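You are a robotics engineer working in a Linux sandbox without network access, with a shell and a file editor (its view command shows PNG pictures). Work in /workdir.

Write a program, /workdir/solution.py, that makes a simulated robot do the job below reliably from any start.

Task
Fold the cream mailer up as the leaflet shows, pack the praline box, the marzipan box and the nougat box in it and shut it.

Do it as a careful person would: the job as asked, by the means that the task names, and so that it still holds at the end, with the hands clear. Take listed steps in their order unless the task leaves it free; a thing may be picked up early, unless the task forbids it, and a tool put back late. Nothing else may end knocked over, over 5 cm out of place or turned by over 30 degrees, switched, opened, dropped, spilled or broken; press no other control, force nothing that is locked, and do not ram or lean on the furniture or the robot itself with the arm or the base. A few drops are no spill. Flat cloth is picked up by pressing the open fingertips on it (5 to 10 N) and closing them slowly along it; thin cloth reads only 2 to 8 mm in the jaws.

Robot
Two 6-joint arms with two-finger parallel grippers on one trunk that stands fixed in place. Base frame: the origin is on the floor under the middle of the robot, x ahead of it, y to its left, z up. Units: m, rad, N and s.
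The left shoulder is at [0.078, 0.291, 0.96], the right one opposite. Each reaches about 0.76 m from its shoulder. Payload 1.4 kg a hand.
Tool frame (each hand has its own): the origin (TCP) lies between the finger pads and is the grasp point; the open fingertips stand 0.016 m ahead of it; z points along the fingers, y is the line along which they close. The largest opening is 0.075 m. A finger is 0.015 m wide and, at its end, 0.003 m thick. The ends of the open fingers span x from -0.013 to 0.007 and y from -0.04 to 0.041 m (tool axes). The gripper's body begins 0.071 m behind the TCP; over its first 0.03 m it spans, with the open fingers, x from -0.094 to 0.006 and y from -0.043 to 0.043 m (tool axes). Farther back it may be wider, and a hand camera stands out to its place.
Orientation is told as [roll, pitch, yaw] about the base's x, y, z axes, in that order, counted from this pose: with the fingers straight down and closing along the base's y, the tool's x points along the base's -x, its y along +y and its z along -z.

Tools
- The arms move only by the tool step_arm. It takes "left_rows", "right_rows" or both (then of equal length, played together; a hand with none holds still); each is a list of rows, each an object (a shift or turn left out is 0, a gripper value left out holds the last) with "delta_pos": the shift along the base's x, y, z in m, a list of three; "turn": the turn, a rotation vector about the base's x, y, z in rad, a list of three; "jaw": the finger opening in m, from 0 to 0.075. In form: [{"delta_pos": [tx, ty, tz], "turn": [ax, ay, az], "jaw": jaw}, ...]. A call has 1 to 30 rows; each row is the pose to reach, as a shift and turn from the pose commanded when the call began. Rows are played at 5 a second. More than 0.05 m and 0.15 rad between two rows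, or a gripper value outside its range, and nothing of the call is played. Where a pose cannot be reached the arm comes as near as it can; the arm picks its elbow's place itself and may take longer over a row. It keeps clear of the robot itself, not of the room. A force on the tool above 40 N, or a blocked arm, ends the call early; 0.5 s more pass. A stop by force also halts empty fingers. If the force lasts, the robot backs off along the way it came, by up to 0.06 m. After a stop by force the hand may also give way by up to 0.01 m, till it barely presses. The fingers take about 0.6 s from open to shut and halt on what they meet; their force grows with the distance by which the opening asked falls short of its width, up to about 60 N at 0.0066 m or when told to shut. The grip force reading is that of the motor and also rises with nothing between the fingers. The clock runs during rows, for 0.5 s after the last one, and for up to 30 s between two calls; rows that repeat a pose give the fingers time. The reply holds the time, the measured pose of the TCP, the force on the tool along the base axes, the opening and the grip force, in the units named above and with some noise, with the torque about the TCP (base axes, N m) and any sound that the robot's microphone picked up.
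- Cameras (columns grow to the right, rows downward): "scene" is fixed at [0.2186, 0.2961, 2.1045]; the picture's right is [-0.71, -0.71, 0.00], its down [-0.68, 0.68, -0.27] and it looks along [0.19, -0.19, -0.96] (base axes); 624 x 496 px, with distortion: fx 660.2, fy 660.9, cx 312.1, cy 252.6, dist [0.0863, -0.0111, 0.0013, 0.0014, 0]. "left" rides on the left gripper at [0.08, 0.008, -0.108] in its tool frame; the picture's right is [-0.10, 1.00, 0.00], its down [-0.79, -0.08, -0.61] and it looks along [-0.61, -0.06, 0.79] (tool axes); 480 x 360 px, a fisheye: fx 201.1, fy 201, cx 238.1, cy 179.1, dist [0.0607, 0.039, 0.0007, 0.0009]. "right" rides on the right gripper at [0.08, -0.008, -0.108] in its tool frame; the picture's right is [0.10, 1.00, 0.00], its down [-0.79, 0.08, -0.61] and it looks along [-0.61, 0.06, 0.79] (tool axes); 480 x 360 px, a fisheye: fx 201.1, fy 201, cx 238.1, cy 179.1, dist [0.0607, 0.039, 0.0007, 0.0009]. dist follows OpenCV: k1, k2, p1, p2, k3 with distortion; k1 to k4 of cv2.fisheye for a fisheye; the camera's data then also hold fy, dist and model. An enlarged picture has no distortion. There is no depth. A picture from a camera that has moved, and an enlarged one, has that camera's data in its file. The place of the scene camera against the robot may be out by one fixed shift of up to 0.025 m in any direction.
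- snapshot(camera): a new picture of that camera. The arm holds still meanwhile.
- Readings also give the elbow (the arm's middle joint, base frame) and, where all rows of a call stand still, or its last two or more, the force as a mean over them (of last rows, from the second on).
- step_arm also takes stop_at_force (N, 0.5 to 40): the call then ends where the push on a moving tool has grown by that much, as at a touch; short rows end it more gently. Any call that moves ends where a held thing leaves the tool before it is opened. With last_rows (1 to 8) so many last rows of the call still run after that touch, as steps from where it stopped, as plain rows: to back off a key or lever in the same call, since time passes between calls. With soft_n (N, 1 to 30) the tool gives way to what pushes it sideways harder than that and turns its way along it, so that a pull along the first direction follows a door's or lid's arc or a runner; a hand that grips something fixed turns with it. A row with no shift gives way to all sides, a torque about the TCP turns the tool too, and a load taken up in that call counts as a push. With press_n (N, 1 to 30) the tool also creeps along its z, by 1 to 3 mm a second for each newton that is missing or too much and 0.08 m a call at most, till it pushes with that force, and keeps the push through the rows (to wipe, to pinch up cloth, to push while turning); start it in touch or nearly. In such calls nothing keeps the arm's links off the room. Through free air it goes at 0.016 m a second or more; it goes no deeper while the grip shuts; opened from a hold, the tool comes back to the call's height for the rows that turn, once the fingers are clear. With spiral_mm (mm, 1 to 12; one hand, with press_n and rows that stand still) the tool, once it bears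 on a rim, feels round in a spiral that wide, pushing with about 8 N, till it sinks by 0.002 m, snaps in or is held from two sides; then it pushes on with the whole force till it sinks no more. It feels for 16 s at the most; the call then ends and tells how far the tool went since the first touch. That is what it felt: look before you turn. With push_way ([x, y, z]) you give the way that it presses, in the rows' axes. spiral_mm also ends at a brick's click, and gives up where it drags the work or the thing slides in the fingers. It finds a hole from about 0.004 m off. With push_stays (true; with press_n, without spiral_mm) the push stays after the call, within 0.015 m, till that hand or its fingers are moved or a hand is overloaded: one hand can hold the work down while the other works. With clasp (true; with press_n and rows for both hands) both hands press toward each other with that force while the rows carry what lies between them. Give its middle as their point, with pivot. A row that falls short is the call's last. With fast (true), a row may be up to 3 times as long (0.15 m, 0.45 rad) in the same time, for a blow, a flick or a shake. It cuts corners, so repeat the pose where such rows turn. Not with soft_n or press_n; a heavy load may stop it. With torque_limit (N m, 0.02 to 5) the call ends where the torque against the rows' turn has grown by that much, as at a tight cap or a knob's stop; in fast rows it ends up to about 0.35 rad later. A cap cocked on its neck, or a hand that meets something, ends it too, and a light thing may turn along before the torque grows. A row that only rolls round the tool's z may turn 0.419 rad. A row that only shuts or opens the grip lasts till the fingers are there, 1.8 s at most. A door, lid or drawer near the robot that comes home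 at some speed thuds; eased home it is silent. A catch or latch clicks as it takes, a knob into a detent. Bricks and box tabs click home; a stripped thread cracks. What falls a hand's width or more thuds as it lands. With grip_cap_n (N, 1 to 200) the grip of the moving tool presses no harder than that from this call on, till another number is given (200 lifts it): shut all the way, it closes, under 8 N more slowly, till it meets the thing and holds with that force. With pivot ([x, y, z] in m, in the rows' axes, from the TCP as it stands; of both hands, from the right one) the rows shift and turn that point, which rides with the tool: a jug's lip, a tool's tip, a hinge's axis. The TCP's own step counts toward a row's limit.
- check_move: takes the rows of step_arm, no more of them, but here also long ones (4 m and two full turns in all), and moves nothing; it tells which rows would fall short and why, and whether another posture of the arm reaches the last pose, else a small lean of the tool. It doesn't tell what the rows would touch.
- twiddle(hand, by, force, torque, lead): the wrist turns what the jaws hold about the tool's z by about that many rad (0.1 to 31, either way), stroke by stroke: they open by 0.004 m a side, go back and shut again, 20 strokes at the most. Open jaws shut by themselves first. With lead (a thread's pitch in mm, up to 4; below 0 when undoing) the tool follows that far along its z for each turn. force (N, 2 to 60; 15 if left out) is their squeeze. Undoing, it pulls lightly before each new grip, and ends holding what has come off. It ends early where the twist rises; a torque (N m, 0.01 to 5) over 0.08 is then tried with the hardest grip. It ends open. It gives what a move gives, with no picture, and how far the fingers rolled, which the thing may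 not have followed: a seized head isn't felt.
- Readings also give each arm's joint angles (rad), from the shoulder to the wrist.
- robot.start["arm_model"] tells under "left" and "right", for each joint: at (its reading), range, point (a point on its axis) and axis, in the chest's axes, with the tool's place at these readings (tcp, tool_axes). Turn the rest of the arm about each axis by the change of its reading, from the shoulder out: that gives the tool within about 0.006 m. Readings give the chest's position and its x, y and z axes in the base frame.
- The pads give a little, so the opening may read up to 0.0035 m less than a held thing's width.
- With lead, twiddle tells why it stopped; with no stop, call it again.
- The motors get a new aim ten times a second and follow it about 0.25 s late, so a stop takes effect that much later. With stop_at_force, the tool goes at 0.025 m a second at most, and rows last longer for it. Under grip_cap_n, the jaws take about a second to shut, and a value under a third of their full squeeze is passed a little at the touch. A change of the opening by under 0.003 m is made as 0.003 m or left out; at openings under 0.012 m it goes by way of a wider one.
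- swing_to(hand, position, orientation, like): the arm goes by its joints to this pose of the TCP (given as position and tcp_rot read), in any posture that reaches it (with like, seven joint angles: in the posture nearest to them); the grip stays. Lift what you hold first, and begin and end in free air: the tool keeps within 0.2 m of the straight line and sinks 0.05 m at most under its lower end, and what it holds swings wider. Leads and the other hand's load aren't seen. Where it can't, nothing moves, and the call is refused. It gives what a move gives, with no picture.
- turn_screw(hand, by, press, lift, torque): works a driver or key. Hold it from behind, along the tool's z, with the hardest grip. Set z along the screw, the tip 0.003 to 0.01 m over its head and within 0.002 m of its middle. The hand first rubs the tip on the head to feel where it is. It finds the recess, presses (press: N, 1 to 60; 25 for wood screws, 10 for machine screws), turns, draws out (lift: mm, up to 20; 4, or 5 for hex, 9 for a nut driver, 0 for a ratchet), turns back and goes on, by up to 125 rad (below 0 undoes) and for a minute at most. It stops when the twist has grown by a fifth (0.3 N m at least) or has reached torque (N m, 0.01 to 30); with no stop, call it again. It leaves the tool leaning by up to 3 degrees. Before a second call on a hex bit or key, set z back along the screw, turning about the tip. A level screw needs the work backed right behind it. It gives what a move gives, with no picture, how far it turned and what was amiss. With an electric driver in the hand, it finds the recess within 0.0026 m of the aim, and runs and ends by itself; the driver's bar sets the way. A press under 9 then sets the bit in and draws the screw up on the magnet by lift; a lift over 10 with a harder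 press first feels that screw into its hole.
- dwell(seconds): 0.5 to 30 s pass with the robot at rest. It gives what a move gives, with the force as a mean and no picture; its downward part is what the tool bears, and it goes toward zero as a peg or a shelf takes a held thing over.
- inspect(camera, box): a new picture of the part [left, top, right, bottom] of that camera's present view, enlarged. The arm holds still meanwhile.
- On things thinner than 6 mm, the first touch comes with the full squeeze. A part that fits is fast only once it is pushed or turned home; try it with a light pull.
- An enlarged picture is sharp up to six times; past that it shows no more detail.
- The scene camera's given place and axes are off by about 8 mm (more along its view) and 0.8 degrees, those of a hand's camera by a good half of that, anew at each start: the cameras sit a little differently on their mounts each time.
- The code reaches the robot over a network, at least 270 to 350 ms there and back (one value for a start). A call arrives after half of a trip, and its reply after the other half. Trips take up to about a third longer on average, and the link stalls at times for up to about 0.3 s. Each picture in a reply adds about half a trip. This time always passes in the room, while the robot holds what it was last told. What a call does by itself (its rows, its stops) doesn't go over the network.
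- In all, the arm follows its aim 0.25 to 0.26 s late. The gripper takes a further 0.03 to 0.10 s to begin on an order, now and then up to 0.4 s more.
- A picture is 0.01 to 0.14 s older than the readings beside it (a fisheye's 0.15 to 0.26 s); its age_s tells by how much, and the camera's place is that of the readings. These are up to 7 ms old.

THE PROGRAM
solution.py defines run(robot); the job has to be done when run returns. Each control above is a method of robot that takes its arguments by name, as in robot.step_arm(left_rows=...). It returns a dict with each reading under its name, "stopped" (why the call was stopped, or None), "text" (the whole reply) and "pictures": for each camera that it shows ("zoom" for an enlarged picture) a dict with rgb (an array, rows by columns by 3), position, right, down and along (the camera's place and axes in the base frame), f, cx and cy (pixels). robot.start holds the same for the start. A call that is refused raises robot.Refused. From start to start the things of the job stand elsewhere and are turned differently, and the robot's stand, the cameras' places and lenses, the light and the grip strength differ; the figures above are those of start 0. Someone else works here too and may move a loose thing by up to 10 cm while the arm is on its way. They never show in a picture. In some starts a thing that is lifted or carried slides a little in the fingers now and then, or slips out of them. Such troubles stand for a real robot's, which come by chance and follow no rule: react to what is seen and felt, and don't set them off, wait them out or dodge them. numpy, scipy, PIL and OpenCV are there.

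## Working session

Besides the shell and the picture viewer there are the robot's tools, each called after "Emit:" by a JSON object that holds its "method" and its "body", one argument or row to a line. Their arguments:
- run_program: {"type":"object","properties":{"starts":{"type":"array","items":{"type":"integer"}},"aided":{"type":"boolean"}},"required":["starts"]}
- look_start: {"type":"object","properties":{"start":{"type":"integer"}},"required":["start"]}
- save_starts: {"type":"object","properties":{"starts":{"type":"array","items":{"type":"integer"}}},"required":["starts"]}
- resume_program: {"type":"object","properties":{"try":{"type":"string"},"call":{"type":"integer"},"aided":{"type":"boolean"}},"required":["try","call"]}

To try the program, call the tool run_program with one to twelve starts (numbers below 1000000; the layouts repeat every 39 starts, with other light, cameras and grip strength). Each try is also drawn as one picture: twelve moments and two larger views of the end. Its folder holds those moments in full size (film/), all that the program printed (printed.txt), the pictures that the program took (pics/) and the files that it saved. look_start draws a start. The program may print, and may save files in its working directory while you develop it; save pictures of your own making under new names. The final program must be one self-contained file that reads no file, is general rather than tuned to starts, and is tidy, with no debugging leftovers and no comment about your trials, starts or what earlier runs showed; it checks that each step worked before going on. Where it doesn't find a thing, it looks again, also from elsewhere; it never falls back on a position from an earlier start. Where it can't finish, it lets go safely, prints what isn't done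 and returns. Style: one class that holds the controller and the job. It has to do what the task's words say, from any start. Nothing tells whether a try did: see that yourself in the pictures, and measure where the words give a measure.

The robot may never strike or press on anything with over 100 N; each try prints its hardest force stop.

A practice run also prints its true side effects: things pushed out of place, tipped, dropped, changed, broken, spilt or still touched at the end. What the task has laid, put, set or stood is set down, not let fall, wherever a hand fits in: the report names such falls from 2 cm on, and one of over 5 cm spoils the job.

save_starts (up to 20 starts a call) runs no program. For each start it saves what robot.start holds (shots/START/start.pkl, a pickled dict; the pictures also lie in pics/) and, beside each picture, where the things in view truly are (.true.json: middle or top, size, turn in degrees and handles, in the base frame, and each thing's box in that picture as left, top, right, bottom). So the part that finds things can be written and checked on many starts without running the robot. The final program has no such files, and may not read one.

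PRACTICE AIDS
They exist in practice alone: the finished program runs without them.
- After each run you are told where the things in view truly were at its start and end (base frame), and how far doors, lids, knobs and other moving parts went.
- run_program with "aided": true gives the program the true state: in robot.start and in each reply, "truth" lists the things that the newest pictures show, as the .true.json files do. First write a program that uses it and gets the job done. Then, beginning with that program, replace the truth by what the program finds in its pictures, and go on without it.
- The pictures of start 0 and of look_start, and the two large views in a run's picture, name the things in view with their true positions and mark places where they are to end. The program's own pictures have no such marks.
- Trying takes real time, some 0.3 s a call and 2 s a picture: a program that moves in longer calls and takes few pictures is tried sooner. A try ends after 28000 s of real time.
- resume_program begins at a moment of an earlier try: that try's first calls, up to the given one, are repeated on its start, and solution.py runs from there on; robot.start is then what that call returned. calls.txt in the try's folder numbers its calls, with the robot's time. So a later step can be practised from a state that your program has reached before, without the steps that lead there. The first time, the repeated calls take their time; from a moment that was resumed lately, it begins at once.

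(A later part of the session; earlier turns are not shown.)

```bash
cd /workdir && sed -n 1851,2195p dev/job.py
```

```text
    def touching(self, name, spot, axes, scene, gap=0.0, force=0.0, back=0.0, **more):
        """An aim that sets the shut fingertips against this spot of a panel's outer face; it costs if their flanks touch first."""
        rot, shift, axes = scene[0][NAMES.index(name)], scene[1][NAMES.index(name)], self.basis() @ axes
        depth = (HAND - TIP) @ axes.T @ rot[:, 2]
        tip, flank = depth[HAND[:, 2] > 0.015].max(), depth[HAND[:, 2] > 0.004].max()
        return dict(point=rot @ np.r_[np.array(spot) / 1000, -HALF_CARD - gap / 1000 - tip] + shift - back * axes[:, 2], axes=axes, at=TIP,
                    jaw=0.0, load=np.r_[force * rot[:, 2], 0, 0, 0], scene=scene, cost=2000 * (flank - tip),
                    touch={part: 24 for part in NAMES if name in (part, PANELS[part][0])}, **more)

    def swayed(self, name, angle):
        """The creases' angles while a flap is pushed round: a back wall that nothing holds goes along with its ear."""
        if "back ear" not in name or "back" in self.latched:
            return {name: angle}
        back = self.fold("back")
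        return {name: angle, "back": back + (np.interp(angle, (70, 130), (90, min(back, 77))) - back) * min(1, abs(angle - self.fold(name)) / 20)}

    def plan_swing(self, hand, name, last):
        """The tool's axes, by the flap's angle, for pushing it round its crease with the shut fingertips."""
        first, spot = self.fold(name), self.push_spot(hand, name)
        scene = cache(lambda angle, back=None: self.scene(self.swayed(name, angle) | ({"back": back} if back else {})))
        ways = [(np.hypot(lean_u, lean_v) / 30, self.attitude(heading, SIGN[hand] * lean_u, lean_v))
                for heading in range(-120, 121, 30) for lean_u in (0, 15, 28, 40, 52, 66) for lean_v in (-54, -38, -24, -12, 0, 12)]

        def station(angle, axes):
            if angle == first:
                return [dict(self.touching(*spot, axes, scene(angle), 19, back=back), touch={}) for back in (0, 0.02, 0.045)]
            aim = self.touching(*spot, axes, scene(angle))
            return [aim] + [dict(aim, scene=scene(angle, back)) for back in (SWAY,) if "back" in self.swayed(name, angle) and name != "back" and angle < 75]

        return self.thread(hand, station, np.linspace(first, last, 2 + int((last - first) / 24)), ways)

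    def push_spot(self, hand, name):
        """The panel, and the spot on it, by which this hand pushes a crease round. The back wall goes along with a flat wing."""
        panel = hand + " wing" if name == "back" and self.fold(hand + " wing") < 25 else name
        u, v = PUSH_SPOTS[panel.removeprefix(hand + " ")]
        return panel, np.array([SIGN[hand] * u, v])

    def swing_aims(self, hand, name, turning, last):
        first, spot, rest = self.fold(name), self.push_spot(hand, name), self.at_rest([{name: last}])[name]
        lever = (spot[1] - PANELS[name][1]) @ outer_edge(name)[0][:2] / 1000
        push = SPRING[NAMES.index(name)] * np.radians(TUCK_YIELD if name == "tuck" else YIELD) / lever
        hold = self.holding(OTHER[hand], self.scene({}), 6)

        def at(angle, gap=0.0, share=0.0, back=0.0, sway=last):
            axes, folds = turning(np.clip(angle, *turning.times[[0, -1]])).as_matrix(), self.swayed(name, sway) | {name: angle}
            aim = self.touching(*spot, axes, self.scene(folds), gap, share * push, back, folds=folds, pace=9)
            force, outward = aim["load"][:3], aim["scene"][0][NAMES.index(name)] @ outer_edge(name)[0]
            return dict(aim, firm=outward if share and name != "tuck" else None, partner=dict(hold, load=hold["load"] - np.r_[force, np.cross(aim["point"] - hold["point"], force)]))

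        work = [at(angle, 0, min(1, (angle - first) / YIELD), sway=angle) for angle in np.linspace(first, last, 2 + int((last - first) / 11))]
        leave = [at(last + (rest - last) * part, 0, 1 - part) for part in np.linspace(0.2, 1, 5)] + [at(rest, 8), at(rest, 8, back=0.05)]
        return [at(first, 19, back=0.045, sway=first), at(first, 19, sway=first)], work, leave

    def swing_flap(self, hand, name, last):
        turning = self.insist(self.plan_swing, hand, name, last)
        print('swing',name,*[g(-100*r[:,2]) for r in turning(turning.times).as_matrix()])
        self.go_to(hand, self.swing_aims(hand, name, turning, last)[0][0])
        self.glance(hand)
        come, work, leave = self.swing_aims(hand, name, turning, last)
        self.steer(hand, come)
        self.steer(hand, work, chunk=2 if name == "tuck" else 4, trimmed=True)
        self.peak(hand, name, work[-1]['folds'])
        self.move({hand: leave, OTHER[hand]: [aim["partner"] for aim in leave]})
        self.check_pinch(OTHER[hand])

    def roll_aims(self, side, along, lean_v, under):
        """Aims that get under a flat side's end, roll it up over the ears with one finger and clamp it with both.

        A side that has sprung open is taken between the fingers from the first."""
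        s, names = SIGN[side], [side + part for part in SIDE]
        ears = {side + " front ear": 90, side + " back ear": 90}
        touch = dict.fromkeys(names + list(ears), 70) | {"floor": 9, "table": 9}

        def axes(lean):
            return turn(np.radians([0, s * lean, 0])) @ self.attitude(0, 0, lean_v)

        tipped = self.scene(ears, tip=(OTHER[side] + " outer", TIPPED))
        come = [self.aim((s * u, along, under + up), axes(55), 0, scene=tipped, touch=touch, pace=10) for u, up in ((250, 22), (232, 2), (199, 0))]
        work, stations, first = [], np.array(SIDE_ROLL), np.array([self.fold(name) for name in names])
        curled, (outer, _, inner) = first[1:].sum() > 80, map(NAMES.index, names)
        for part in np.linspace(0, 8, 33):
            angles = np.maximum([np.interp(part, range(9), column) for column in stations.T[:3]], np.minimum(first, stations[-1, :3]))
            behind, folds = (90 - angles[0]) * curled, dict(zip(names, angles))
            far, lean = (np.interp(angles.sum() + behind, stations[:, :3].sum(1), column) for column in stations.T[3:])
            rots, shifts = scene = self.scene(folds | ears)
            tip, lean = rots[inner] @ (s * (0.1581 + far / 1000), along / 1000, -0.003) + shifts[inner], lean * (1 + 0.7 * curled)
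            jaw = (1000 * (tip - shifts[outer]) @ rots[outer][:, 2] + (3 if curled else 9.7)) / cosd(lean)
            jaw = jaw if part >= 4 or curled else np.interp(part, (1, 4), (0, 60))
            push = np.interp(part, (2, 3), (0.8, 1.8)) * rots[outer if behind else inner][:, 2] @ self.basis()
            work.append(self.aim(self.local(tip), axes(lean + behind), jaw, push, at=(0, -s * np.sign(axes(0)[0, 1]) * jaw / 2, 16),
                                 scene=scene, touch=touch, folds=folds, pace=7))
        if first.sum() > 45:
            start = dict(work[0], load=np.zeros(6))
            away = np.zeros(3) if curled else -unit(work[0]["load"][:3])
            come = [dict(start, point=start["point"] + gap * away - back * start["axes"][:, 2], jaw=min(0.075, start["jaw"] + 0.018 * curled))
                    for gap, back in ((0.018, 0.045), (0.018, 0), (0.004, 0))]
        shut = dict(zip(names, (90, 71, 109)))
        more = dict(scene=self.scene(shut | ears), touch=touch, folds=shut)
        clamp = [self.aim((s * 85, along, 13), axes(0), 0, rows=6, ease=True, **more),
                 self.aim((s * 85, along, 11), axes(0), 0, (0, 0, -6), rows=8, **more),
                 self.aim((s * 85, along, 6), axes(0), 0, (0, 0, -20), rows=8, **more),
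                 self.aim((s * 82, along, 7), axes(0), 28, rows=7, ease=True, **more),
                 self.aim((s * 82, along - 25, 85), axes(0), 28, pace=14, **more)]
        return come, work, clamp

    def plan_roll(self, hand, other=None):
        best = (-np.inf, None, None)
        for along, lean_v, under in product((-5, -15, 5), (-15, -8, -22, -29), (20, 28, 36)):
            cost = abs(lean_v + 15) / 7 + abs(along + 10) / 8 + (under - 20) / 3
            if ROOMY - cost > best[0]:
                come, work, clamp = self.roll_aims(hand, along, lean_v, under)
                found = self.bodies(hand, come + work[::4] + clamp[-2:], other)
                if found and found[0] - cost > best[0]:
                    best = (found[0] - cost, (along, lean_v, under), found[1])
        if best[1] is None:
            raise Setback(f"the {hand} hand cannot roll its side up")
        return best[1:]

    def roll_side(self, hand):
        """See that the back wall is upright, tip the mailer to get under the side, and roll that up over the ears."""
        other, self.clicks = OTHER[hand], 0
        if "back" not in self.latched and self.fold("back") < 86:
            self.swing_flap(hand, "back", PAST_UPRIGHT)
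            self.set_folds({"back": 86, hand + " wing": max(6, self.fold(hand + " wing"))})
            self.look()
        way = self.insist(self.plan_roll, hand, self.obstacle(other))[0]
        come, work, clamp = self.roll_aims(hand, *way)
        print('roll',way)
        self.steer(other, [self.holding(other, come[0]["scene"], 8 * (sum(self.fold(hand + part) for part in SIDE) > 45), rows=5)], tries=1)
        self.go_to(hand, come[0])
        self.steer(hand, come[:2])
        self.move({hand: come[2:]}, trimmed=True)
        self.peak(hand, "", {})
        self.move({other: [self.holding(other, self.scene({}), 8, rows=5)], hand: [dict(work[0], rows=5)]})
        self.check_pinch(other)
        self.move({hand: work[1:]})
        self.peak(hand, "", work[-1]["folds"])
        self.move({hand: clamp[:2]})
        self.peak(hand, "", {})
        self.move({hand: clamp[2:3] * 2}, cap=DRAG_GRIP)
        self.peak(hand, "", {})
        self.move({hand: clamp[3:]}, cap=DRAG_GRIP)

    def find_top(self, hand, u, v, scenes, bodies, inset=0.0):
        """The aim for both fingertips on the top of this hand's side wall, clear of the other arm's way."""
        s, other, best = SIGN[hand], cKDTree(np.concatenate(bodies + [self.obstacle(OTHER[hand]).data])), (-np.inf, None)
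        for heading, lean_u, lean_v in product((90, -90, 60, -60, 0), (0, 10, 20, 30), (0, -10, -20)):
            spot = (s * (u - inset * abs(sind(heading)) * min(lean_u / 15, 1)), v, 67)
            aim = self.aim(spot, self.attitude(heading, s * lean_u, lean_v), 24 * (abs(heading) == 90 and lean_v == 0),
                           scene=scenes[0], touch={hand + part: 16 for part in SIDE + EARS + (" wing",)} | {"lid": 8})
            found = self.bodies(hand, [dict(aim, scene=scene) for scene in scenes] + [dict(aim, point=aim["point"] + 0.04 * UP)], other)
            if found and found[0] + 4 * abs(sind(heading)) - np.hypot(lean_u, lean_v) / 4 > best[0]:
                best = (found[0] + 4 * abs(sind(heading)) - np.hypot(lean_u, lean_v) / 4, aim)
        if best[1] is None:
            raise Setback(f"the {hand} hand cannot press on its side wall")
        return best[1]

    def press_top(self, hand, aim, force):
        self.go_to(hand, dict(aim, point=aim["point"] + 0.04 * UP))
        self.steer(hand, [dict(aim, point=aim["point"] + 0.009 * UP)])
        aim = dict(aim, load=np.r_[-force * UP, 0, 0, 0])
        self.move({hand: [dict(aim, rows=10), dict(aim, rows=3)]}, trimmed=True)
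        self.peak(hand, "", {})

    def plan_side(self, hand, start):
        """The other hand's pinch on the front wall, as that stands at the start, with which this one can fold its side."""
        other = OTHER[hand]
        self.set_folds({"front": 88})
        scenes = [self.scene({}), self.scene({}, tip=(other + " outer", TIPPED))]
        grasp = self.plan_grip(other, "front", start, scenes, self.plan_roll(hand)[1])
        self.last[other] = dict(q=self.joints_at(other, self.on_panel("front", grasp, scenes[0])), jaw=0.003)
        for ear in self.loose_ears(hand):
            self.plan_swing(hand, ear, EAR_PEAK)
            self.set_folds({ear: 88})
        if "back" not in self.latched:
            self.set_folds({"back": min(self.fold("back"), 77)})
            self.plan_swing(hand, "back", PAST_UPRIGHT)
        return grasp

    def loose_ears(self, side):
        return [side + ear for ear in EARS if self.fold(side + ear) < 72 and self.fold(side + " outer") < 25]

    def joints_at(self, hand, aim):
        return self.reach(hand, aim["point"] - aim["axes"] @ aim["at"], aim["axes"], self.chain[hand]["rest"])

    def take_front(self, side):
        """Hold the front wall upright with the other hand, at a place where this side can be folded."""
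        def plan():
            start = self.scene({})
            return self.suppose([*self.places_near(0.395, 0.11, -90), self.state[PLACE].copy()], lambda: self.plan_side(side, start))

        hand, (place, grasp) = OTHER[side], self.arrange(plan, lambda: self.places_near(0.41, 0.14, -90))
        print('side', place * [1000, 1000, 57.3], grasp[0] * 1000, grasp[1][:, 2])
        self.pinch(hand, "front", grasp)
        if self.apart(place, self.state[PLACE]) > 0.008:
            self.lead(hand, self.course({"front": 88}), 1)
            self.tow(hand, place)
        self.lead(hand, self.course({"front": 88}), 8)

    def rolled(self, side):
        return self.fold(side + " outer") > 78 and sum(self.fold(side + part) for part in SIDE) > 250

    def press_side(self, hand):
        """Press on the rolled side wall, here and there, till both its tabs have clicked home."""
        names, tries = [hand + part for part in SIDE], self.tries[f"pressing the {hand} side home"]
        if self.clicks < 2 and tries < MOST_TRIES:
            self.press_top(hand, self.insist(self.find_top, hand, *TOP_SPOTS[tries - 1], [self.scene({})], [], 4.5), 19)
            self.let_go(hand)
            self.set_folds(dict.fromkeys(names, 90))
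            return
        self.latch(dict.fromkeys(names + [hand + ear for ear in EARS], 90) | {"front": 89.5, "back": 90.5})
        self.release(OTHER[hand])

    def latch(self, folds):
        """Note creases that cannot move any more."""
        self.set_folds(folds)
        self.rests.update(folds)
        self.latched.update(folds)
        for k in FOLD.start + np.array([NAMES.index(name) for name in folds]):
            self.cov[k] = self.cov[:, k] = 0
            self.cov[k, k] = 1e-5

    # ---- the lid ----

    def loose_flaps(self, hand):
        """Those of the lid's flaps that are this hand's to fold and that would not yet go into the box."""
        return [name for name in ["tuck"] * (hand == "left") + [hand + " wing"] if self.fold(name) < FLAPS[name][0]]

    def plan_flaps(self, hand):
        """The panel by which the other hand keeps the lid, its pinch and the lid's angle, and how this hand swings its flaps."""
        other, start, flaps = OTHER[hand], self.scene({}), self.loose_flaps(hand)
        panels = ["lid"] * (self.fold(other + " wing") < 25) + [name for name in ("tuck", other + " wing") if self.fold(name) > 45 and name not in flaps]

        def plan(held, lid):
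            self.set_folds({"lid": lid})
            scenes = [(name, self.scene({name: angle})) for name in flaps for angle in (0, 90, FLAPS[name][1])]
            away = [self.touching(*self.push_spot(hand, name), self.attitude(0, SIGN[hand] * 50, -20), scene) for name, scene in scenes]
            grasp = self.plan_grip(other, held, start, [scene for _, scene in scenes], [aim["point"] + (HAND - TIP) @ aim["axes"].T for aim in away])
            self.last[other] = dict(q=self.joints_at(other, self.on_panel(held, grasp, self.scene({}))), jaw=0.003)
            for name in flaps:
                self.plan_swing(hand, name, FLAPS[name][1])
                self.set_folds(self.at_rest([{name: FLAPS[name][1]}]))
            return held, grasp, lid

        for held, lid in product(panels, (-18, -8, 4) if "tuck" in flaps else (min(self.fold("lid"), 0), -20)):
            try:
                return self.suppose([self.state[PLACE].copy()], lambda: plan(held, lid))[1]
            except Setback:
                continue
        raise Setback(f"the {hand} hand cannot fold the lid's flaps")

    def fold_flaps(self, hand):
        other, (held, grasp, lid) = OTHER[hand], self.arrange(lambda: self.plan_flaps(hand), self.box_places)
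        print('flaps', held, lid, grasp[0] * 1000, grasp[1][:, 2])
        self.pinch(other, held, grasp)
        self.lead(other, self.course({"lid": lid}), 4)
        for name in self.loose_flaps(hand):
            self.swing_flap(hand, name, FLAPS[name][1])
        self.park(hand)
        self.relax(other)
        self.release(other)

    def box_places(self):
        return self.places_near(0.38, 0.09, -90)

    def corner_aims(self, u, heading, lean_u):
        """Aims that draw the lid forward with one fingertip on its tuck, take its corner between both, lower it into the box and leave it.

        Only the tuck's spring keeps the lid shut, so the tuck is folded no farther than it takes to get it in."""
        first, rest, (k, j) = self.fold("lid"), self.fold("tuck"), map(NAMES.index, ("tuck", "lid"))

        def at(lid, tuck, gap=0.0, back=0.0, share=0.0, **more):
            folds, lean = {"lid": lid, "tuck": tuck}, np.clip(lid + tuck / 2 - 90, 0, 31)
            (rots, shifts), axes, slope = self.scene(folds), self.attitude(heading, lean_u, -lean), 180 - lid - tuck + lean
            jaw = 3 + gap + HOOK * max(cosd(slope) < 0, sind(slope) + cosd(slope) * np.tan(np.radians(max(0, lid - lean))))
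            tip = self.local(rots[k] @ (u / 1000, 0.2212 + HOOK / 1000, -HALF_CARD) + shifts[k]) - back * axes[:, 2]
            force = share * rots[j] @ (0, -np.interp(tuck, (90, 115), (3, 1.5)), min(1, (lid - first) / 12)) @ self.basis()
            return self.aim(tip, axes, jaw, force, at=(0, -np.sign(axes[1, 1]) * jaw / 2, 16), ease=True,
                            scene=(rots, shifts), touch={"lid": 50, "tuck": 50}, folds=folds, pace=7, **more)

        bent = max(rest + 6, 88)
        stops = np.array([(first, rest), (min(first + 12, max(first, 26)), bent), (max(first, 30), max(bent, 96)), (46, TUCKED), (CAUGHT, TUCKED)])
        parts = np.cumsum(np.r_[0, np.linalg.norm(np.diff(stops, axis=0) / (6, 9), axis=1)])
        path = [[np.interp(part, parts, column) for column in stops.T] for part in np.linspace(0, parts[-1], 2 + int(parts[-1]))]
        gap = lambda lid, tuck: np.interp(lid + tuck, (105, 140), (10, 0))
        come = [at(first, rest, gap(first, rest) + 2, back) for back in (55, 8)]
        work = [at(lid, tuck, gap(lid, tuck), share=min(1, count / 2)) for count, (lid, tuck) in enumerate(path)]
        return come, work, [at(CAUGHT, 104, 8, back, rows=4) for back in (6, 60)]

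    def lid_aims(self, spot, axes):
        """Aims that come down on the lid while the other hand has its corner, and press it shut."""
        def at(lid, gap=0.0, force=0.0, **more):
            aim = self.touching("lid", spot, axes, self.scene(folds := {"lid": lid, "tuck": 180 - lid}), gap, force, folds=folds, pace=6, **more)
            return dict(aim, touch=dict.fromkeys(["lid", "left wing", "right wing"], 24))

        land = [at(CAUGHT, 14, back=0.04), at(CAUGHT, 14), at(CAUGHT + 4, 0, 1)]
        return land, [at(lid, 0, 3, rows=3) for lid in (74, 80, 85, 90)], [at(90, 0, 10, rows=8)]

    def plan_shut(self):
        """The hand that takes the lid's corner and how, and where and how the other one presses on the lid."""
        found, best = [], (-np.inf, None)
        for hand, u, heading, lean_u in product(HANDS, (12, 27, 42), (90, -90), (0, 10, 20)):
            way = (SIGN[hand] * u, heading, SIGN[hand] * lean_u)
            come, work, leave = self.corner_aims(*way)
            if clear := self.bodies(hand, come + work[:-1:3] + work[-1:] + leave):
                cramp = max(0, self.joints_at(hand, work[-1])[2] - 2.1)
                found.append((clear[0] / 2 - u / 10 - lean_u / 4 - 15 * cramp, hand, way, cKDTree(np.concatenate(clear[1][-3:]))))
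        for worth, hand, way, other in sorted(found, key=lambda way: -way[0])[:6]:
            s = -SIGN[hand]
            for lean_u, lean_v, u, heading in product((10, 20, 30, 40), (0, -12, 12), (50, 62), range(-120, 121, 30)):
                cost, press = (u - 50) / 8 + np.hypot(lean_u, lean_v) / 5 - worth, ((s * u, 178), self.attitude(heading, s * lean_u, lean_v))
                if ROOMY - cost > best[0] and (clear := self.bodies(OTHER[hand], sum(self.lid_aims(*press), [])[::2], other)):
                    best = max(best, (clear[0] - cost, (hand, way, press)), key=lambda way: way[0])
        if best[1] is None:
            raise Setback("the hands find no way to shut the lid")
        return best[1]

    def shut(self):
        """Lower the lid by its corner with the tuck folded in, and press it down with the other hand."""
        hand, way, press = self.arrange(self.plan_shut, self.box_places)
        print('shut', hand, way, press[0], g(-100 * press[1][:, 2]), g(100 * press[1][:, 0]))
        other = OTHER[hand]
        self.go_to(hand, self.corner_aims(*way)[0][0])
        self.glance(hand)
        come, work, leave = self.corner_aims(*way)
        self.steer(hand, come)
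        draw = [aim for aim in work if aim["folds"]["tuck"] < 108]
        for stretch in filter(None, (draw[:6], draw[6:], work[len(draw):])):
            self.steer(hand, stretch, 2, trimmed=True, within=4, tries=1, cap=GENTLE)
            self.peak(hand, "", stretch[-1]["folds"])
            self.glance(other)
        land, push, home = self.lid_aims(*press)
        self.go_to(other, land[0])
        self.steer(other, land[:2])
        self.steer(other, land[2:], trimmed=True, within=3, tries=1)
        self.peak(other, "", {})
        self.move({hand: leave, other: push}, trimmed=True)
        self.peak(hand, "", {})
        self.move({other: home}, trimmed=True)
        self.peak(other, "", {})
        self.reading = self.robot.dwell(seconds=SETTLE)
        self.let_go(other)

    # ---- packing ----
```

```bash
cd /workdir && sed -n 2196,2390p dev/job.py
```

```text
    def pick_aims(self, name, way):
        """Aims that bring the open fingers down on both long sides of a treat box."""
        (centre, yaw, half), (twist, pitch, roll, shift) = self.blocks[name], way
        frame = turn(UP * (yaw + np.radians(twist)))
        axes = frame @ self.attitude(0, roll, -pitch)
        point = centre + frame @ (0, shift / 1000, 0.009 - half[2])
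        jaw, scene = 2 * half[0] * abs(cosd(twist)) + 0.03 * abs(sind(twist)) + 0.019, self.scene({})
        return [dict(point=point + 0.7 * back * (UP - 0.5 * axes[:, 2]), axes=axes, at=TIP, jaw=min(jaw, 0.075), scene=scene,
                     touch={name: 50, "board": 14}) for back in (0.085, 0.03, 0)]

    def place_aims(self, name, way, lean):
        """Aims that set a carried treat box down on the mailer's floor, and that take the fingers out again."""
        width, axes, scene = 2000 * TREATS[name][0], self.attitude(0, lean, -way[1]), self.scene({})
        spot, touch = np.array([SLOT[name], 4.0 + way[3], 11.5 + width / 2 * abs(sind(lean))]), {"floor": 14}
        way_in = [self.aim(spot + (height * sind(lean) / 2, -0.08 * height, height), axes, width, scene=scene, touch=touch) for height in (95, 55, 20, 0)]
        return way_in, [dict(aim, jaw=width / 1000 + 0.005) for aim in way_in[::-1]]

    def plan_pick(self, name):
        """The right hand's grip for a treat box, as square to it as the arm's reach allows."""
        ways = sorted(product((0, 180), (0, 12, -12, 24, -24, 36, -36), (27, 20, 34, 41), (0, 8, -8, 16, -16, 24, -24), (0, 12)),
                      key=lambda way: abs(way[1]) / 8 + abs(way[2] - 27) / 7 + abs(way[3]) / 5 + way[4] / 6)
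        for flip, twist, pitch, roll, shift in ways:
            way = (flip + twist, pitch, roll, shift)
            if (pitch < 40 or shift) and self.bodies("right", self.pick_aims(name, way)[::-1]):
                return way
        raise Setback(f"the hand cannot take the {name}")

    def plan_place(self, name, way):
        leans = {lean: self.bodies("right", self.place_aims(name, way, lean)[1]) for lean in range(-18, 19, 3)}
        leans = {lean: min(found[0], 5) - abs(lean) / 4 for lean, found in leans.items() if found}
        if not leans:
            raise Setback(f"the hand cannot set the {name} down in the mailer")
        return max(leans, key=leans.get)

    def pack(self, name):
        """Take a treat box by its long sides, set it down in the mailer and see that it lies there."""
        self.arrange(lambda: self.plan_place(name, self.plan_pick(name)), self.box_places)
        self.park("left")
        if self.tries[f"packing the {name}"] > 1 and self.look_inside(name):
            return
        self.find_treat(name)
        way, before = self.insist(self.plan_pick, name), self.blocks[name]
        lean = self.insist(self.plan_place, name, way)
        print(name, way, lean)
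        self.go_to("right", self.pick_aims(name, way)[0])
        if not self.spot_treat(self.snap("right"), name) or self.apart(*(np.r_[box[0][:2], 2 * box[1]] for box in (before, self.blocks[name]))) > 0.04:
            raise Setback(f"the {name} is not where it was")
        self.carry(name, way, lean)
        self.look_inside(name)

    def look_inside(self, name):
        """Look into the mailer, and note this treat as packed if its place there shows its colour."""
        spots = np.array(list(product(range(SLOT[name] - 16, SLOT[name] + 17, 2), range(-16, 35, 2), [20])))
        for ahead in (0, 12):
            if not self.get_to("right", self.vantage("right", self.world(np.array([0, 45, 0])), 0.19, ahead, 0)):
                continue
            self.locate([view := self.snap("right")])
            (rots, shifts), k = self.frames(), NAMES.index("lid")
            card = self.tints_at(view, np.array(list(product(np.linspace(-0.06, 0.06, 9), np.linspace(0.13, 0.2, 8), [0]))) @ rots[k].T + shifts[k])
            tints = self.tints_at(view, np.array([self.world(spot) for spot in spots]))
            if len(card) < 10 or len(tints) < 100:
                continue
            print('   inside', len(card), len(tints), g(100 * np.percentile(tints - np.median(card), (25, 50, 75))))
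            if np.mean((tints - np.median(card)) / TINTS[name] > 1) > 0.35:
                self.packed.add(name)
                self.blocks.pop(name, None)
                return True
        return False

    def tints_at(self, view, points):
        """Green against red, on a log scale, at those of the points that the picture shows."""
        pixels = project(view, points)
        shown = (self.pixel_values(view["free"], pixels) > 0) & (self.crossings(*self.frames(), view["place"], points).min(0) > 0.99)
        shade = np.log(sample(view["smooth"], pixels[None])[0] + 12)[shown]
        return shade[:, 1] - shade[:, 0]

    def carry(self, name, way, lean):
        over, near, on = self.pick_aims(name, way)
        self.steer("right", [near, on], 1, within=1.5)
        self.carried, (centre, yaw, half) = name, self.blocks[name]
        self.move({"right": [dict(on, jaw=0.0, rows=9)]}, trimmed=True)
        self.peak("right", "", {})
        try:
            del self.blocks[name]
            self.move({"right": [dict(near, jaw=0.0), dict(over, jaw=0.0)]}, 12)
            self.check_grip(name)
            self.go_to("right", dict(self.place_aims(name, way, lean)[0][0], jaw=0.0))
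            self.check_grip(name)
            self.glance("right")
            way_in, way_out = self.place_aims(name, way, lean)
            self.steer("right", [dict(aim, jaw=0.0) for aim in way_in[:3]], 1, within=1.5)
            self.move({"right": [dict(way_in[3], jaw=0.0)]}, 8, True)
            self.peak("right", "", {})
            self.check_grip(name)
            self.carried, centre, yaw = None, np.r_[way_in[3]["point"][:2], TABLE + 2 * HALF_CARD + half[2]], self.state[PLACE][2]
            self.move({"right": [dict(way_out[0], rows=4)] + way_out[1:]}, 10, True)
        finally:
            if self.carried and self.gripping("right"):
                self.go_to("right", dict(over, jaw=0.0))
                self.steer("right", [dict(near, jaw=0.0), dict(on, jaw=0.0)], 1, tries=0)
                self.move({"right": [dict(on, rows=5), near, over]}, 10, True)
            elif self.carried:
                centre = np.r_[centre[:2], TABLE + half[2]]
            self.carried, self.blocks[name] = None, (centre, yaw, half)

    def check_grip(self, name):
        if abs(self.reading["right_width"] - 2 * TREATS[name][0]) > 0.012:
            raise Setback(f"the {name} is not in the hand")

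    # ---- the job ----

    def height_of(self, name):
        """How high a flap's outer edge is above the table, in mm."""
        (rots, shifts), k, (out, reach, middle) = self.frames(), NAMES.index(name), outer_edge(name)
        return self.local(rots[k] @ (middle + reach * out) / 1000 + shifts[k])[2]

    def next_step(self):
        """What is to be done next, by how the mailer was seen to be: its name, its method and what that is given."""
        sides = [side for side in HANDS[::-1] if side + " outer" not in self.latched]
        self.stood = max(self.stood, self.fold("back"))
        if len(sides) == 2 and self.stood < 76:
            if self.height_of("right wing") < 34:
                return "raising the wing", self.raise_wing
            return "raising the back wall", self.raise_back
        if len(sides) == 2 and self.fold("front") < 44:
            return ("creasing the front wall", self.crease_front) if self.fold("front") < 18 else ("raising the front wall", self.push_front)
        for side in sides:
            if OTHER[side] not in self.held:
                return f"holding the front wall for the {side} side", self.take_front, side
            for ear in self.loose_ears(side):
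                return f"turning the {ear} in", self.swing_flap, side, ear, EAR_PEAK
            if self.rolled(side):
                return f"pressing the {side} side home", self.press_side, side
            return f"rolling the {side} side up", self.roll_side, side
        for name in TREATS:
            if name not in self.packed:
                return f"packing the {name}", self.pack, name
        if self.fold("lid") > 83 and self.tries["shutting the lid"]:
            return None
        for hand in HANDS:
            if self.loose_flaps(hand):
                return f"folding the {self.loose_flaps(hand)[0]}", self.fold_flaps, hand
        return "shutting the lid", self.shut

    def let_go_of_all(self):
        """Draw both hands back along their fingers and up; one that pinches the card opens and goes first."""
        for hand in sorted(HANDS, key=lambda hand: hand not in self.held):
            place, axes = self.true_pose(hand, self.last[hand]["q"])
            tip, jaw = place + axes @ TIP, OPEN if hand in self.held else max(self.last[hand]["jaw"], self.reading[hand + "_width"] + 0.01 * self.gripping(hand))
            self.set_folds(self.sprung())
            self.held.pop(hand, None)
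            back, aside = -0.045 * axes[:, 2], np.array([0, -0.05 * SIGN[hand], 0])
            for step in [0 * back, back, back + 0.06 * UP, back + 0.09 * UP + aside] * bool(tip[2] < TABLE + 0.17):
                try:
                    self.move({hand: [dict(point=tip + step, axes=axes, jaw=min(jaw, 0.075), rows=4)]}, 12)
                except Setback:
                    continue

    def work(self):
        """Take step after step, each checked by a look at what has come of it. Gives what is left undone, if anything."""
        while True:
            doing = "looking at the mailer"
            try:
                self.look()
                if not (step := self.next_step()):
                    return None
                doing, method, *given = step
                self.tries[doing] += 1
                if self.tries[doing] > MOST_TRIES:
                    return doing
                self.note(doing)
                method(*given)
            except Setback as setback:
                print(f"Setback in {doing}: {setback}.")
                self.let_go_of_all()
                self.tries["setbacks"] += 1
                if self.tries["setbacks"] > 4 * MOST_TRIES:
                    return doing

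    def do(self):
        """Do the job. Where it cannot be finished, let go and tell what is left."""
        undone = "finding the mailer and the treats"
        for _ in range(3):
            try:
                self.survey()
            except Setback as setback:
                print(f"Setback in {undone}: {setback}.")
                self.let_go_of_all()
            else:
                undone = self.work()
                break
        self.let_go_of_all()
        print(f"Not done: {undone}, and all that follows it." if undone else "The mailer is folded, packed and shut.")
```

```bash
cd /workdir && cat dev/exp.py | cut -c1-220; sed -n '132,170p' runs/068_start5/out.txt | sed -E 's/ (RFE|LFE|RBE|LBE|ROW|LOW|RWT|LWT|RIW|LIW|FW|BW)[-0-9+?]+//g' | cut -c1-220
```

```text
import sys, pickle, time, glob
sys.path.insert(0,'/workdir/dev')
from job import *
import job
np.set_printoptions(precision=1,suppress=True,linewidth=170)
def short(n): return ''.join(w[0] for w in n.replace('cream mailer','').split()).upper() if n!='cream mailer' else 'M'
def jobname(n): return n.replace('cream mailer ','').replace('wall top','top').replace(' wall','').replace('lid wing','wing').replace(' flap','')
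g=lambda v:','.join(f'{x:.0f}' for x in v)
class Proxy:
    def __init__(s,robot,J): s._r=robot; s._J=J; s.start=robot.start; s.Refused=robot.Refused
    def __getattr__(s,name):
        def call(**kw):
            J=s._J; J.calls+=1; r=getattr(s._r,name)(**kw); J.take(r)
            with open('log.pkl','ab') as f: pickle.dump(dict(call=J.calls,name=name,reply={k:v for k,v in r.items() if k!='pictures'},state=J.state.copy(),cov=J.cov.astype(np.float32) if name=='snapshot' else None,lens=J
            return r
        return call
class X(MailerJob):
    dry=False
    def draw(s,*a): pass
    def __init__(s,robot,resume=None):
        s.calls=0; s.T={}; s.tag=''
        if isinstance(resume,tuple):
            d=glob.glob(f'/workdir/runs/{resume[0]}*')[0]; e=[e for e in readlog(d+'/log.pkl') if e['call']==resume[1]][0]
            s.fill(robot); s.__dict__.update(e['all']); s.robot=Proxy(robot,s)
            if e['name'] not in('snapshot','inspect'): s.reading=e['reply']
            if isinstance(s.blocks,list): s.blocks={'platform':PLATFORM,'leaflet':s.blocks[-1]}; true_blocks(s,s.T)
        elif resume:
            s.fill(robot); s.__dict__.update(pickle.load(open(resume,'rb'))); s.robot=Proxy(robot,s)
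        else:
            super().__init__(Proxy(robot,s)); s.take(robot.start)
    def fill(s,robot):
        MailerJob.__init__(s,type('R',(),dict(start=pickle.load(open('/workdir/shots/12/start.pkl','rb')))))
    def true_place(s):
        m=s.T['cream mailer']; return np.r_[m['centre'][:2],np.radians(m['yaw'])]
    quiet=False
    def note(s,doing):
        s.tag=doing; print(f"== #{s.calls} {s.reading['clock']:.0f}s {doing}")
        if doing.startswith(s.until) or s.reading["clock"]>s.limit and not doing.startswith(("shutting","folding")): raise SystemExit
    until=(); limit=1e9
    def locate(s,views,*more):
        t=time.process_time(); fit=super().locate(views,*more); s.cpu=time.process_time()-t
        if s.T and not s.dry:
            m=s.T['cream mailer']; d=s.state[PLACE]-s.true_place(); d[2]=wrapped(d[2])
            o=[f"{short(n)}{t_['now']:.0f}{s.fold(jobname(n))-t_['now']:+.0f}"+('' if n in s.fresh else '?') for n,t_ in s.T.items() if 'now' in t_ and jobname(n) not in s.latched and max(abs(t_['now']),abs(s.fold(jobnam
            print(f"#{s.calls} {''.join(v['hand'][0] for v in views)} fit{fit*100:.0f} {g(s.true_place()*[1000,1000,57.3])} e{g(d*[1000,1000,57.3])}"+(f" tilt{m['tilt']}" if m['tilt'] else ''),*o)
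        elif not s.dry: print(f"#{s.calls} fit{fit*100:.0f} {g(s.state[PLACE]*[1000,1000,57.3])}",*[f'{short(n)}{s.fold(n):.0f}' for n in NAMES if n not in s.latched and abs(s.fold(n))>4])
        return fit
    def why(s,h,aim,other=None): return why(s,h,aim,other)
    def peak(s,h,name,folds): s.show([h],f'peak {g(folds.values())}')
    def take(s,r):
        s.fresh={t['name'] for t in r.get('truth',[])}
        s.T.update({t['name']:t for t in r.get('truth',[])})
    def mark(s,name):
        s.tag=name; d={k:v for k,v in s.__dict__.items() if k!='robot'}; d['reading']={k:v for k,v in s.reading.items() if k!='pictures'}
        pickle.dump(d,open(f'{name}.pkl','wb')); print(f'[{name} call {s.calls}]')
    def truth(s):
        m=s.T.get('cream mailer')
        return ((f"{m['centre'][0]*1000:.0f},{m['centre'][1]*1000:.0f},{m['yaw']:.0f}"+(f" tilt{m['tilt']}" if m['tilt'] else '')) if m else '')+' '+' '.join(f"{short(n)}={t['now']:.0f}{'' if n in s.fresh else '?'}" for 
    def show(s,hands=HANDS,tag=''):
        L=s.reading; o=f"{tag} {L['clock']:.0f}s"
        for h in hands:
            p,R=s.pose(h); at=s.last[h]['at']; pd,Rd=s.true_pose(h,s.last[h]['q'])
            o+=f" {h[0]}={g(s.local(p+R@at))} e={g((p+R@at-pd-Rd@at)@s.basis()*1000)} r={np.degrees(np.linalg.norm(turn_of(R@Rd.T))):.0f} F={','.join(f'{x:.1f}' for x in s.force(h)@s.basis())} w={L[h+'_width']*1000:.0f}"
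        ex=[l for l in L['text'].split('\n') if l and not l.startswith(('left_','right_','left joints','right joints','clock','chest'))]
        print(f'#{s.calls}',o,L['stopped'] or '',ex or '','|',s.truth())
    def go(s,left=None,right=None,tag='',quiet=False,free=False,**kw):
        ways={h:(w if isinstance(w,list) else [w]) for h,w in(('left',left),('right',right)) if w is not None}
        ok=s.travel(ways,**kw) if free else s.move(ways,**kw)
        if not quiet or not ok: s.show(ways,tag)
        return ok
    def st(s,h,aims,tag='',**kw):
        ok=s.steer(h,aims,**kw); s.show([h],tag+f' trim{g(s.trim[h]*1000)}'); return ok
    def use_truth(s):
        for n,t in s.T.items():
            if 'now' in t and n in s.fresh and jobname(n) in NAMES: s.state[FOLD.start+NAMES.index(jobname(n))]=np.radians(t['now']); s.rests[jobname(n)]=s.rests[jobname(n)] if any(CARRIES[NAMES.index(jobname(n)),NAMES.i
    def zoom(s,p,half):
        if not hasattr(s,'cam'): s.cam={k:v for k,v in s.snap('scene').items() if k not in('rgb','smooth')}
        c=s.cam; P=s.world(np.array(p,float)); u=project(c,P); r=half/1000/np.linalg.norm(P-c['place'])*c['f']
        s.robot.inspect(camera='scene',box=[int(max(0,u[0]-r)),int(max(0,u[1]-r*.8)),int(min(623,u[0]+r)),int(min(495,u[1]+r*.8))])
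def base(p,yaw=0,pitch=0,roll=0,**kw):
    return dict(point=np.array(p,float),axes=Rotation.from_euler('zyx',[yaw,pitch,roll],degrees=True).as_matrix()@DOWNWARD,**kw)
def readlog(f):
    out=[]
    with open(f,'rb') as h:
        while True:
            try: out.append(pickle.load(h))
            except EOFError: return out

def desc(J,name,p):
    if not p: return 'NONE'
    h,gr,hold,path=p; o=h[0]
    for f in (path[0],path[-1]):
        a=J.on_panel(name,gr,J.scene(f)); z=-a['axes'][:,2]@J.basis(); o+=f" [{g(f.values())}] up={g(z*100)}"
    return o+f" hold {g(J.local(hold['point'])[:2])} lean {np.degrees(np.arccos(-hold['axes'][2,2])):.0f}"

def why(J,h,aim,other=None):
    """which limit binds for this aim"""
    place=aim['point']-aim['axes']@aim['at']; q,ok=J.joints_for(h,place,aim['axes'],J.chain[h]['rest']); P=J.body(h,q,aim['jaw']); rots,shifts=aim['scene']; touch=aim.get('touch',{})
    reach=np.r_[(TIP[2]-HAND[:,2])*1000,np.full(len(P)-len(HAND),1e3)]; loc=(P-shifts[:,None])@rots
    gaps=np.hypot(look_up(GAPS,loc,np.arange(len(NAMES))[:,None])/2,loc[...,2]*1000)-5; D={}
    part=lambda i:'arm' if i>=len(HAND) else g(HAND[i]*1000)
    for k,n in enumerate(NAMES):
        x=np.where(reach<touch.get(n,0),99,gaps[k]); D[n+'@'+part(x.argmin())]=x.min()
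    x=np.where(reach>=touch.get('table',0),(P[:,2]-TABLE)*1000-4,99); D['table@'+part(x.argmin())]=x.min()
    for i,(c,yaw,half) in J.blocks.items():
        x=np.where(reach<touch.get(i,0),99,(np.abs((P-c)@turn(UP*yaw))-half).max(1)*1000-8); D[f'{i}@'+part(x.argmin())]=x.min()
    lim=J.chain[h]['limits']; x=70*(np.minimum(q-lim[:,0],lim[:,1]-q)-(0.1,0.1,0.2,0.08,0.15,0.08)); D[f'joint{x.argmin()}']=x.min() if ok else -99
    if other is not None: D['other']=other.query(P)[0].min()*1000-22
    return ' '.join(f'{k}={v:.0f}' for k,v in sorted(D.items(),key=lambda x:x[1])[:3])

def true_blocks(J,T):
    for n in TREATS:
        t=T[n]; J.blocks[n]=(np.array(t['centre']),np.radians(t['yaw']),np.array(TREATS[n]))
    t=T['marzipan box']; J.blocks['board']=(np.r_[t['centre'][:2],.725],np.radians(t['yaw']),np.array([.12,.07,.005]))
== #428 1291s folding the tuck
flaps lid -18 [ 68. 169.   0.] [-0.9 -0.4  0. ]
#430 r fit71 377,90,-91 e2,3,1 L-28+0
swing tuck -26,-21,94 -26,-0,97 -26,-0,97 -26,-0,97 -26,-0,97 -26,-0,97 -26,-0,97
#435 l fit68 379,90,-90 e3,6,0 L-18-0
#447 peak 124 1348s l=24,41,154 e=-1,0,-1 r=0 F=-0.1,-1.2,-2.5 w=0   | 379,90,-90 BW=91 LBE=90? L=-18 LOW=90? LWT=81 RBE=90 FW=90? LIW=98? RFE=90 RWT=82 RIW=97 ROW=90 LFE=90? TF=133
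swing left wing -91,-16,39 -91,-16,39 -91,-16,39 -76,-35,54 -60,-57,57 -60,-57,57 -60,-57,57 -55,-74,39
#451 l fit84 379,91,-90 e3,4,1 L-18+1 TF72-5
#458 peak 165 1381s l=-34,54,119 e=-0,0,-1 r=1 F=0.4,1.2,0.3 w=0   | 379,90,-90 BW=91 LBE=90 L=-18 LOW=90? LLW=169 LWT=81 RBE=90 FW=90? RLW=2 LIW=98 RFE=90? RWT=82 RIW=97 ROW=90? LFE=90? TF=72
#466 rl fit77 381,92,-90 e3,4,1 L-29+1? LLW90+1 TF72-2
== #466 1404s folding the right wing
flaps tuck -27.24526844873428 [-46.8 261.    0. ] [ 0.3 -1.   0. ]
#468 l fit65 381,92,-90 e3,7,-0 L-29+3 LLW90-1 TF72-3
swing right wing 91,16,39 91,16,39 91,16,39 79,-0,62 64,-19,75 64,-19,75 62,-37,69 60,-57,57
#473 r fit74 382,92,-91 e0,0,1 L-30+1 LLW90-1 TF72-2
#482 peak 165 1454s r=41,67,113 e=8,2,-6 r=2 F=-1.0,1.7,0.0 w=0   | 375,93,-90 BW=91 LBE=90? L=-34 LOW=90? LLW=90 LWT=81 RBE=90 FW=90? RLW=171 LIW=98? RFE=90 RWT=82 RIW=97 ROW=90 LFE=90? TF=75
#490 lr fit76 375,93,-90 e3,5,1 L-31+1 LLW90+0 RLW99-2 TF72-3
== #490 1474s shutting the lid
shut left (-12, -90, -20) (50, 178) 50,20,85 5,-98,20
#492 l fit70 375,93,-90 e-0,4,0 L-31+1 LLW90-1 RLW99-1 TF72-1
#496 peak -5,90 1493s l=-12,32,172 e=-0,1,-0 r=0 F=0.0,-0.6,-1.5 w=47   | 375,93,-90 BW=91 LBE=90 L=-2 LOW=90 LLW=90 LWT=81 RBE=90 FW=90? RLW=99 LIW=98 RFE=90? RWT=82 RIW=97? ROW=90? LFE=90? TF=100
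#497 r fit77 375,93,-90 e2,5,1 LLW90+1 RLW99-1 TF100-0
#502 peak 39,106 1502s l=-10,-29,124 e=1,4,4 r=1 F=1.0,-0.2,-4.2 w=43   | 375,93,-90 BW=91 LBE=90? L=33 LOW=90 LLW=90 LWT=81 RBE=90? FW=90 RLW=99 LIW=98 RFE=90? RWT=82 RIW=97? ROW=90? LFE=90 TF=113
#503 r fit81 375,93,-90 e3,6,1 L33+2 LLW90-1 RLW99+1 TF113-4
   stumble stopped in row 7 (left hand): the held thing left the tool; the comman
#509 peak 66,115 1513s l=-9,-45,74 e=2,-0,-0 r=1 F=-0.8,0.5,-1.4 w=36   | 379,93,-90 BW=91 LBE=90? L=69 LOW=90 LLW=90 LWT=81 RBE=90? FW=90 RLW=98 LIW=98 RFE=90? RWT=82 RIW=97? ROW=90? LFE=90 TF=113
#510 r fit81 379,93,-90 e4,6,1 L69+3 LLW90-1 RLW98+1 TF113+0
#513 peak  1525s r=51,-2,87 e=1,-0,-2 r=0 F=-0.1,-0.3,-0.3 w=0   | 380,94,-90 BW=91? LBE=90? L=70 LOW=90? LLW=90 LWT=81 RBE=90 FW=90 RLW=98 LIW=98? RFE=90 RWT=82 RIW=97 ROW=90 LFE=90? TF=111
#514 peak  1529s l=-37,-87,123 e=-6,-4,-2 r=2 F=0.8,1.6,-2.4 w=47   | 380,94,-90 BW=91 LBE=90? L=79 LOW=90? LLW=90? LWT=81 RBE=90 FW=90 RLW=99 LIW=98? RFE=90 RWT=82 RIW=97 ROW=90 LFE=90? TF=99
#515 peak  1531s r=52,-5,75 e=2,2,6 r=1 F=-1.6,0.0,-11.0 w=0   | 380,94,-90 BW=91 LBE=90? L=79 LOW=90? LLW=90? LWT=81 RBE=90 FW=90 RLW=99 LIW=98? RFE=90 RWT=82 RIW=97 ROW=90 LFE=90? TF=99
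   sweep lid 33.3 107.3 307 92 -> 89 12.7
#521 rl fit76 380,94,-90 e4,5,1 L82+10? LLW90-1 RLW112-12 TF97-13?
The mailer is folded, packed and shut.
END 1574.1
```

```bash
cd /workdir && cat > dev/t.sh <<'E'
#!/bin/bash
# t.sh START from to [width] : lines of run 068 (or $R) without latched panels
sed -n "$2,$3p" runs/${R:-068}_start$1/out.txt | sed -E 's/ (RFE|LFE|RBE|LBE|ROW|LOW|RWT|LWT|RIW|LIW|FW|BW)=?[-0-9+?]+//g; s/the commanded pose is now.*//' | cut -c1-${4:-170}
E
chmod +x dev/t.sh; echo "## 0"; dev/t.sh 0 122 137; echo "## 28"; dev/t.sh 28 117 130; echo "## 7"; dev/t.sh 7 111 129; echo "## 24"; dev/t.sh 24 137 165; echo "## 33"; dev/t.sh 33 139 150
```

```text
## 0
== #379 1140s folding the tuck
#381 l fit69 415,134,-73 e-7,-1,1 L-31-1
#389 lr fit80 391,95,-90 e-8,-0,1 L-31-1
flaps lid -18 [ 68. 169.   0.] [-0.9 -0.4  0. ]
#391 r fit68 391,95,-90 e-7,-1,-0 L-31+0
swing tuck -26,-21,94 -26,-0,97 -26,-0,97 -26,-0,97 -26,-0,97 -26,-0,97 -26,-0,97
#399 l fit65 392,95,-90 e-7,0,-0 L-18-0
#409 peak 124 1234s l=25,44,154 e=-0,1,-1 r=0 F=0.2,-0.6,-2.8 w=0   | 391,95,-89 L=-19 RLW=2 TF=131
swing left wing -91,-16,39 -91,-16,39 -91,-16,39 -76,-35,54 -76,-35,54 -76,-35,54 -73,-53,43 -67,-70,26
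#413 l fit67 391,95,-90 e-9,1,0 L-20+2 TF71-45
#419 peak 165 1265s l=-34,55,119 e=-1,0,-1 r=0 F=0.3,1.0,0.6 w=0   | 390,95,-90 LLW=168 L=-20 RLW=2 TF=71
   sweep tuck 0.5 0.5 281 25 -> -72 41.9
#427 rl fit74 395,97,-90 e-8,0,-0 LLW90+1 L-30+2? TF71-142
== #427 1289s folding the tuck
Setback in folding the tuck: the hands find no place where they can work on the mailer.
#431 lr fit76 395,97,-90 e-7,0,-0 LLW90+1 L-30+2? TF71-147
## 28
== #372 1114s folding the tuck
flaps lid -18 [ 68. 161.   0.] [-1.  -0.2  0. ]
#374 r fit54 395,112,-83 e5,2,-0 RLW4+0 L-28-1
swing tuck -26,-21,94 -26,-21,94 0,-21,98 -0,-21,98 -0,-21,98 -0,-21,98 -0,-21,98
#380 l fit71 398,112,-83 e7,3,0 RLW2+3 L-18-0
#393 peak 124 1172s l=25,40,151 e=-1,-1,-3 r=1 F=0.1,1.2,-0.4 w=0  ['stops so far: 1, the hardest at 116 N'] | 397,112,-83 RLW=2 L=-19 TF=135
swing left wing -91,-16,39 -91,-16,39 -91,-16,39 -76,-35,54 -76,-35,54 -76,-35,54 -73,-53,43 -67,-70,26
#397 l fit70 397,112,-83 e8,4,1 RLW2+3 L-19+1 TF77-59
#405 peak 165 1207s l=-36,56,119 e=-3,2,-1 r=0 F=1.7,2.3,-1.1 w=0  ['stops so far: 1, the hardest at 116 N'] | 396,112,-83 RLW=2 L=-20 TF=77 LLW=168
   sweep tuck -3.0 -3.0 272 17 -> -47 31.3
#413 rl fit67 403,115,-84 e7,3,0 RLW1+4 L-28+2 TF77-123 LLW89+0
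== #413 1231s folding the tuck
Setback in folding the tuck: the hands find no place where they can work on the mailer.
#417 rl fit67 403,115,-84 e9,2,0 RLW1+4 L-28+2 TF77-121 LLW89+0
## 7
== #361 1122s folding the tuck
#363 l fit51 402,116,-82 e7,-0,1 L-29-1 RLW1+3?
#374 lr fit76 375,92,-90 e8,3,1 L-29-1
flaps lid -18 [ 68. 169.   0.] [-1.  -0.2  0. ]
#376 r fit54 375,92,-90 e0,5,5 L-29+1
swing tuck -26,-21,94 -26,-0,97 -26,-0,97 -26,-0,97 -26,-0,97 -26,-0,97 -26,-0,97
#381 l fit69 372,90,-87 e6,2,-1 tilt1 L-18-1 RLW-0+4
#390 peak 124 1212s l=24,43,157 e=-1,-0,2 r=0 F=0.4,-0.8,-2.2 w=0   | 369,90,-86 tilt1 L=-19 TF=130
swing left wing -91,-0,41 -91,-0,41 -91,-0,41 -78,-18,60 -78,-18,60 -78,-18,60 -78,-18,60 -76,-35,54
#394 l fit74 370,90,-87 e5,2,1 L-20+1 TF72+34 RLW-0+4
#401 peak 165 1246s l=-34,55,120 e=-1,-0,0 r=0 F=0.6,1.6,0.0 w=0   | 370,89,-87 LLW=165 L=-20 TF=72
#409 rl fit67 370,89,-87 e7,2,1 LLW88+0 L-28+1 TF71+38
== #409 1269s folding the right wing
flaps tuck -26.51215676941445 [-41.2 259.8   0. ] [ 0. -1.  0.]
#412 l fit88 370,89,-87 e7,2,1 LLW88-1 L-28-1 TF71+38
Setback in folding the right wing: the left hand does not have the tuck.
   sweep tuck 3.7 3.7 261 103 -> -72 39.7
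#423 lr fit65 370,89,-87 e9,2,1 LLW88+2 L-28-1 TF71-144
== #423 1310s folding the tuck
## 24
== #471 1443s folding the tuck
#473 l fit51 420,130,-81 e-1,6,1 L-22-1 RLW6-2?
#481 lr fit78 384,87,-90 e1,5,1 L-22-1 RLW6-1
flaps lid -18 [ 68. 161.   0.] [-1.  -0.2  0. ]
#483 r fit58 384,87,-90 e-3,3,0 L-22+1 RLW6-1
swing tuck -26,-21,94 0,-21,98 -0,-21,98 -0,-21,98 -0,-21,98 -0,-21,98 -0,-21,98
#488 l fit75 385,87,-91 e1,4,1 L-18-0 RLW1+4
#497 peak 124 1525s l=23,42,153 e=-2,1,0 r=0 F=1.3,0.1,-3.1 w=0   | 383,87,-90 L=-18 TF=130 RLW=2
swing left wing -91,-16,39 -91,-16,39 -91,-16,39 -76,-35,54 -60,-57,57 -60,-57,57 -60,-57,57 -55,-74,39
#501 l fit75 384,87,-90 e0,6,1 L-18+1 TF71-5 RLW2+4
#507 peak 165 1558s l=-34,55,120 e=-1,1,0 r=0 F=-0.0,0.9,0.4 w=0   | 383,87,-90 LLW=170 L=-18 TF=71 RLW=2
#515 rl fit76 385,87,-90 e0,7,1 LLW90+1 L-22+1 TF71-5 RLW2+3
== #515 1580s folding the right wing
flaps tuck -21.33399314511284 [-24.7 260.7   0. ] [ 0.3 -1.   0. ]
#517 l fit71 385,87,-90 e-1,6,1 LLW90-1 L-22-1 TF71+2 RLW2+3
swing right wing 91,16,39 91,16,39 91,-0,41 78,-18,60 62,-37,69 62,-37,69 60,-57,57 60,-57,57
#522 r fit52 387,88,-90 e-3,2,1 LLW90-2 L-19-1 TF70+3 RLW2+3
#530 peak 165 1628s r=36,58,119 e=2,3,-2 r=0 F=-2.4,2.5,-2.6 w=0   | 386,89,-90 LLW=90 L=-20 TF=72 RLW=170
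   sweep lid 3.6 46.0 248 -21 -> -23 19.7
   sweep tuck 3.0 3.0 250 72 -> -38 27.8
#538 lr fit77 387,86,-90 e2,7,0 LLW90+0 L-22+1 TF69-108 RLW94-37
== #538 1648s folding the tuck
#540 l fit63 387,86,-90 e-0,5,0 LLW90+1 L-22+0 TF69-108 RLW94-37?
#548 lr fit66 379,123,-82 e-1,9,1 LLW90-0 L-22+1 TF69-107 RLW94-32
flaps right wing 4 [114.2 172.8   0. ] [-0.9 -0.4  0. ]
#550 r fit74 379,123,-82 e-3,7,1 LLW90+1 L-22+0 TF69-104 RLW94-34
Setback in folding the tuck: the right hand does not have the right wing.
   sweep tuck -4.0 -4.0 244 -35 -> -38 25.1
#560 rl fit69 379,124,-82 e1,6,1 LLW90-0 L-22+1 TF69-105 RLW94-31
## 33
== #451 1366s folding the tuck
flaps lid -18 [ 68. 169.   0.] [-1.  -0.2  0. ]
#453 r fit63 393,129,-84 e-2,1,-1 L-23-1 RLW-20+18
Setback in folding the tuck: the right hand does not have the lid.
#463 rl fit73 392,143,-76 e-1,4,1 L-26-1 RLW-23+22
== #463 1404s folding the tuck
#465 l fit44 392,143,-76 e1,-0,1 L-26-0 RLW-23+22?
#473 lr fit76 382,94,-90 e2,3,1 L-26-0 RLW-23+22
flaps lid -18 [ 68. 169.   0.] [-1.  -0.2  0. ]
#475 r fit64 382,94,-90 e-1,2,-0 L-26-0 RLW-23+22
Setback in folding the tuck: the right hand does not have the lid.
#485 rl fit72 387,102,-81 e1,3,1 L-26-1 RLW-23+22
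```

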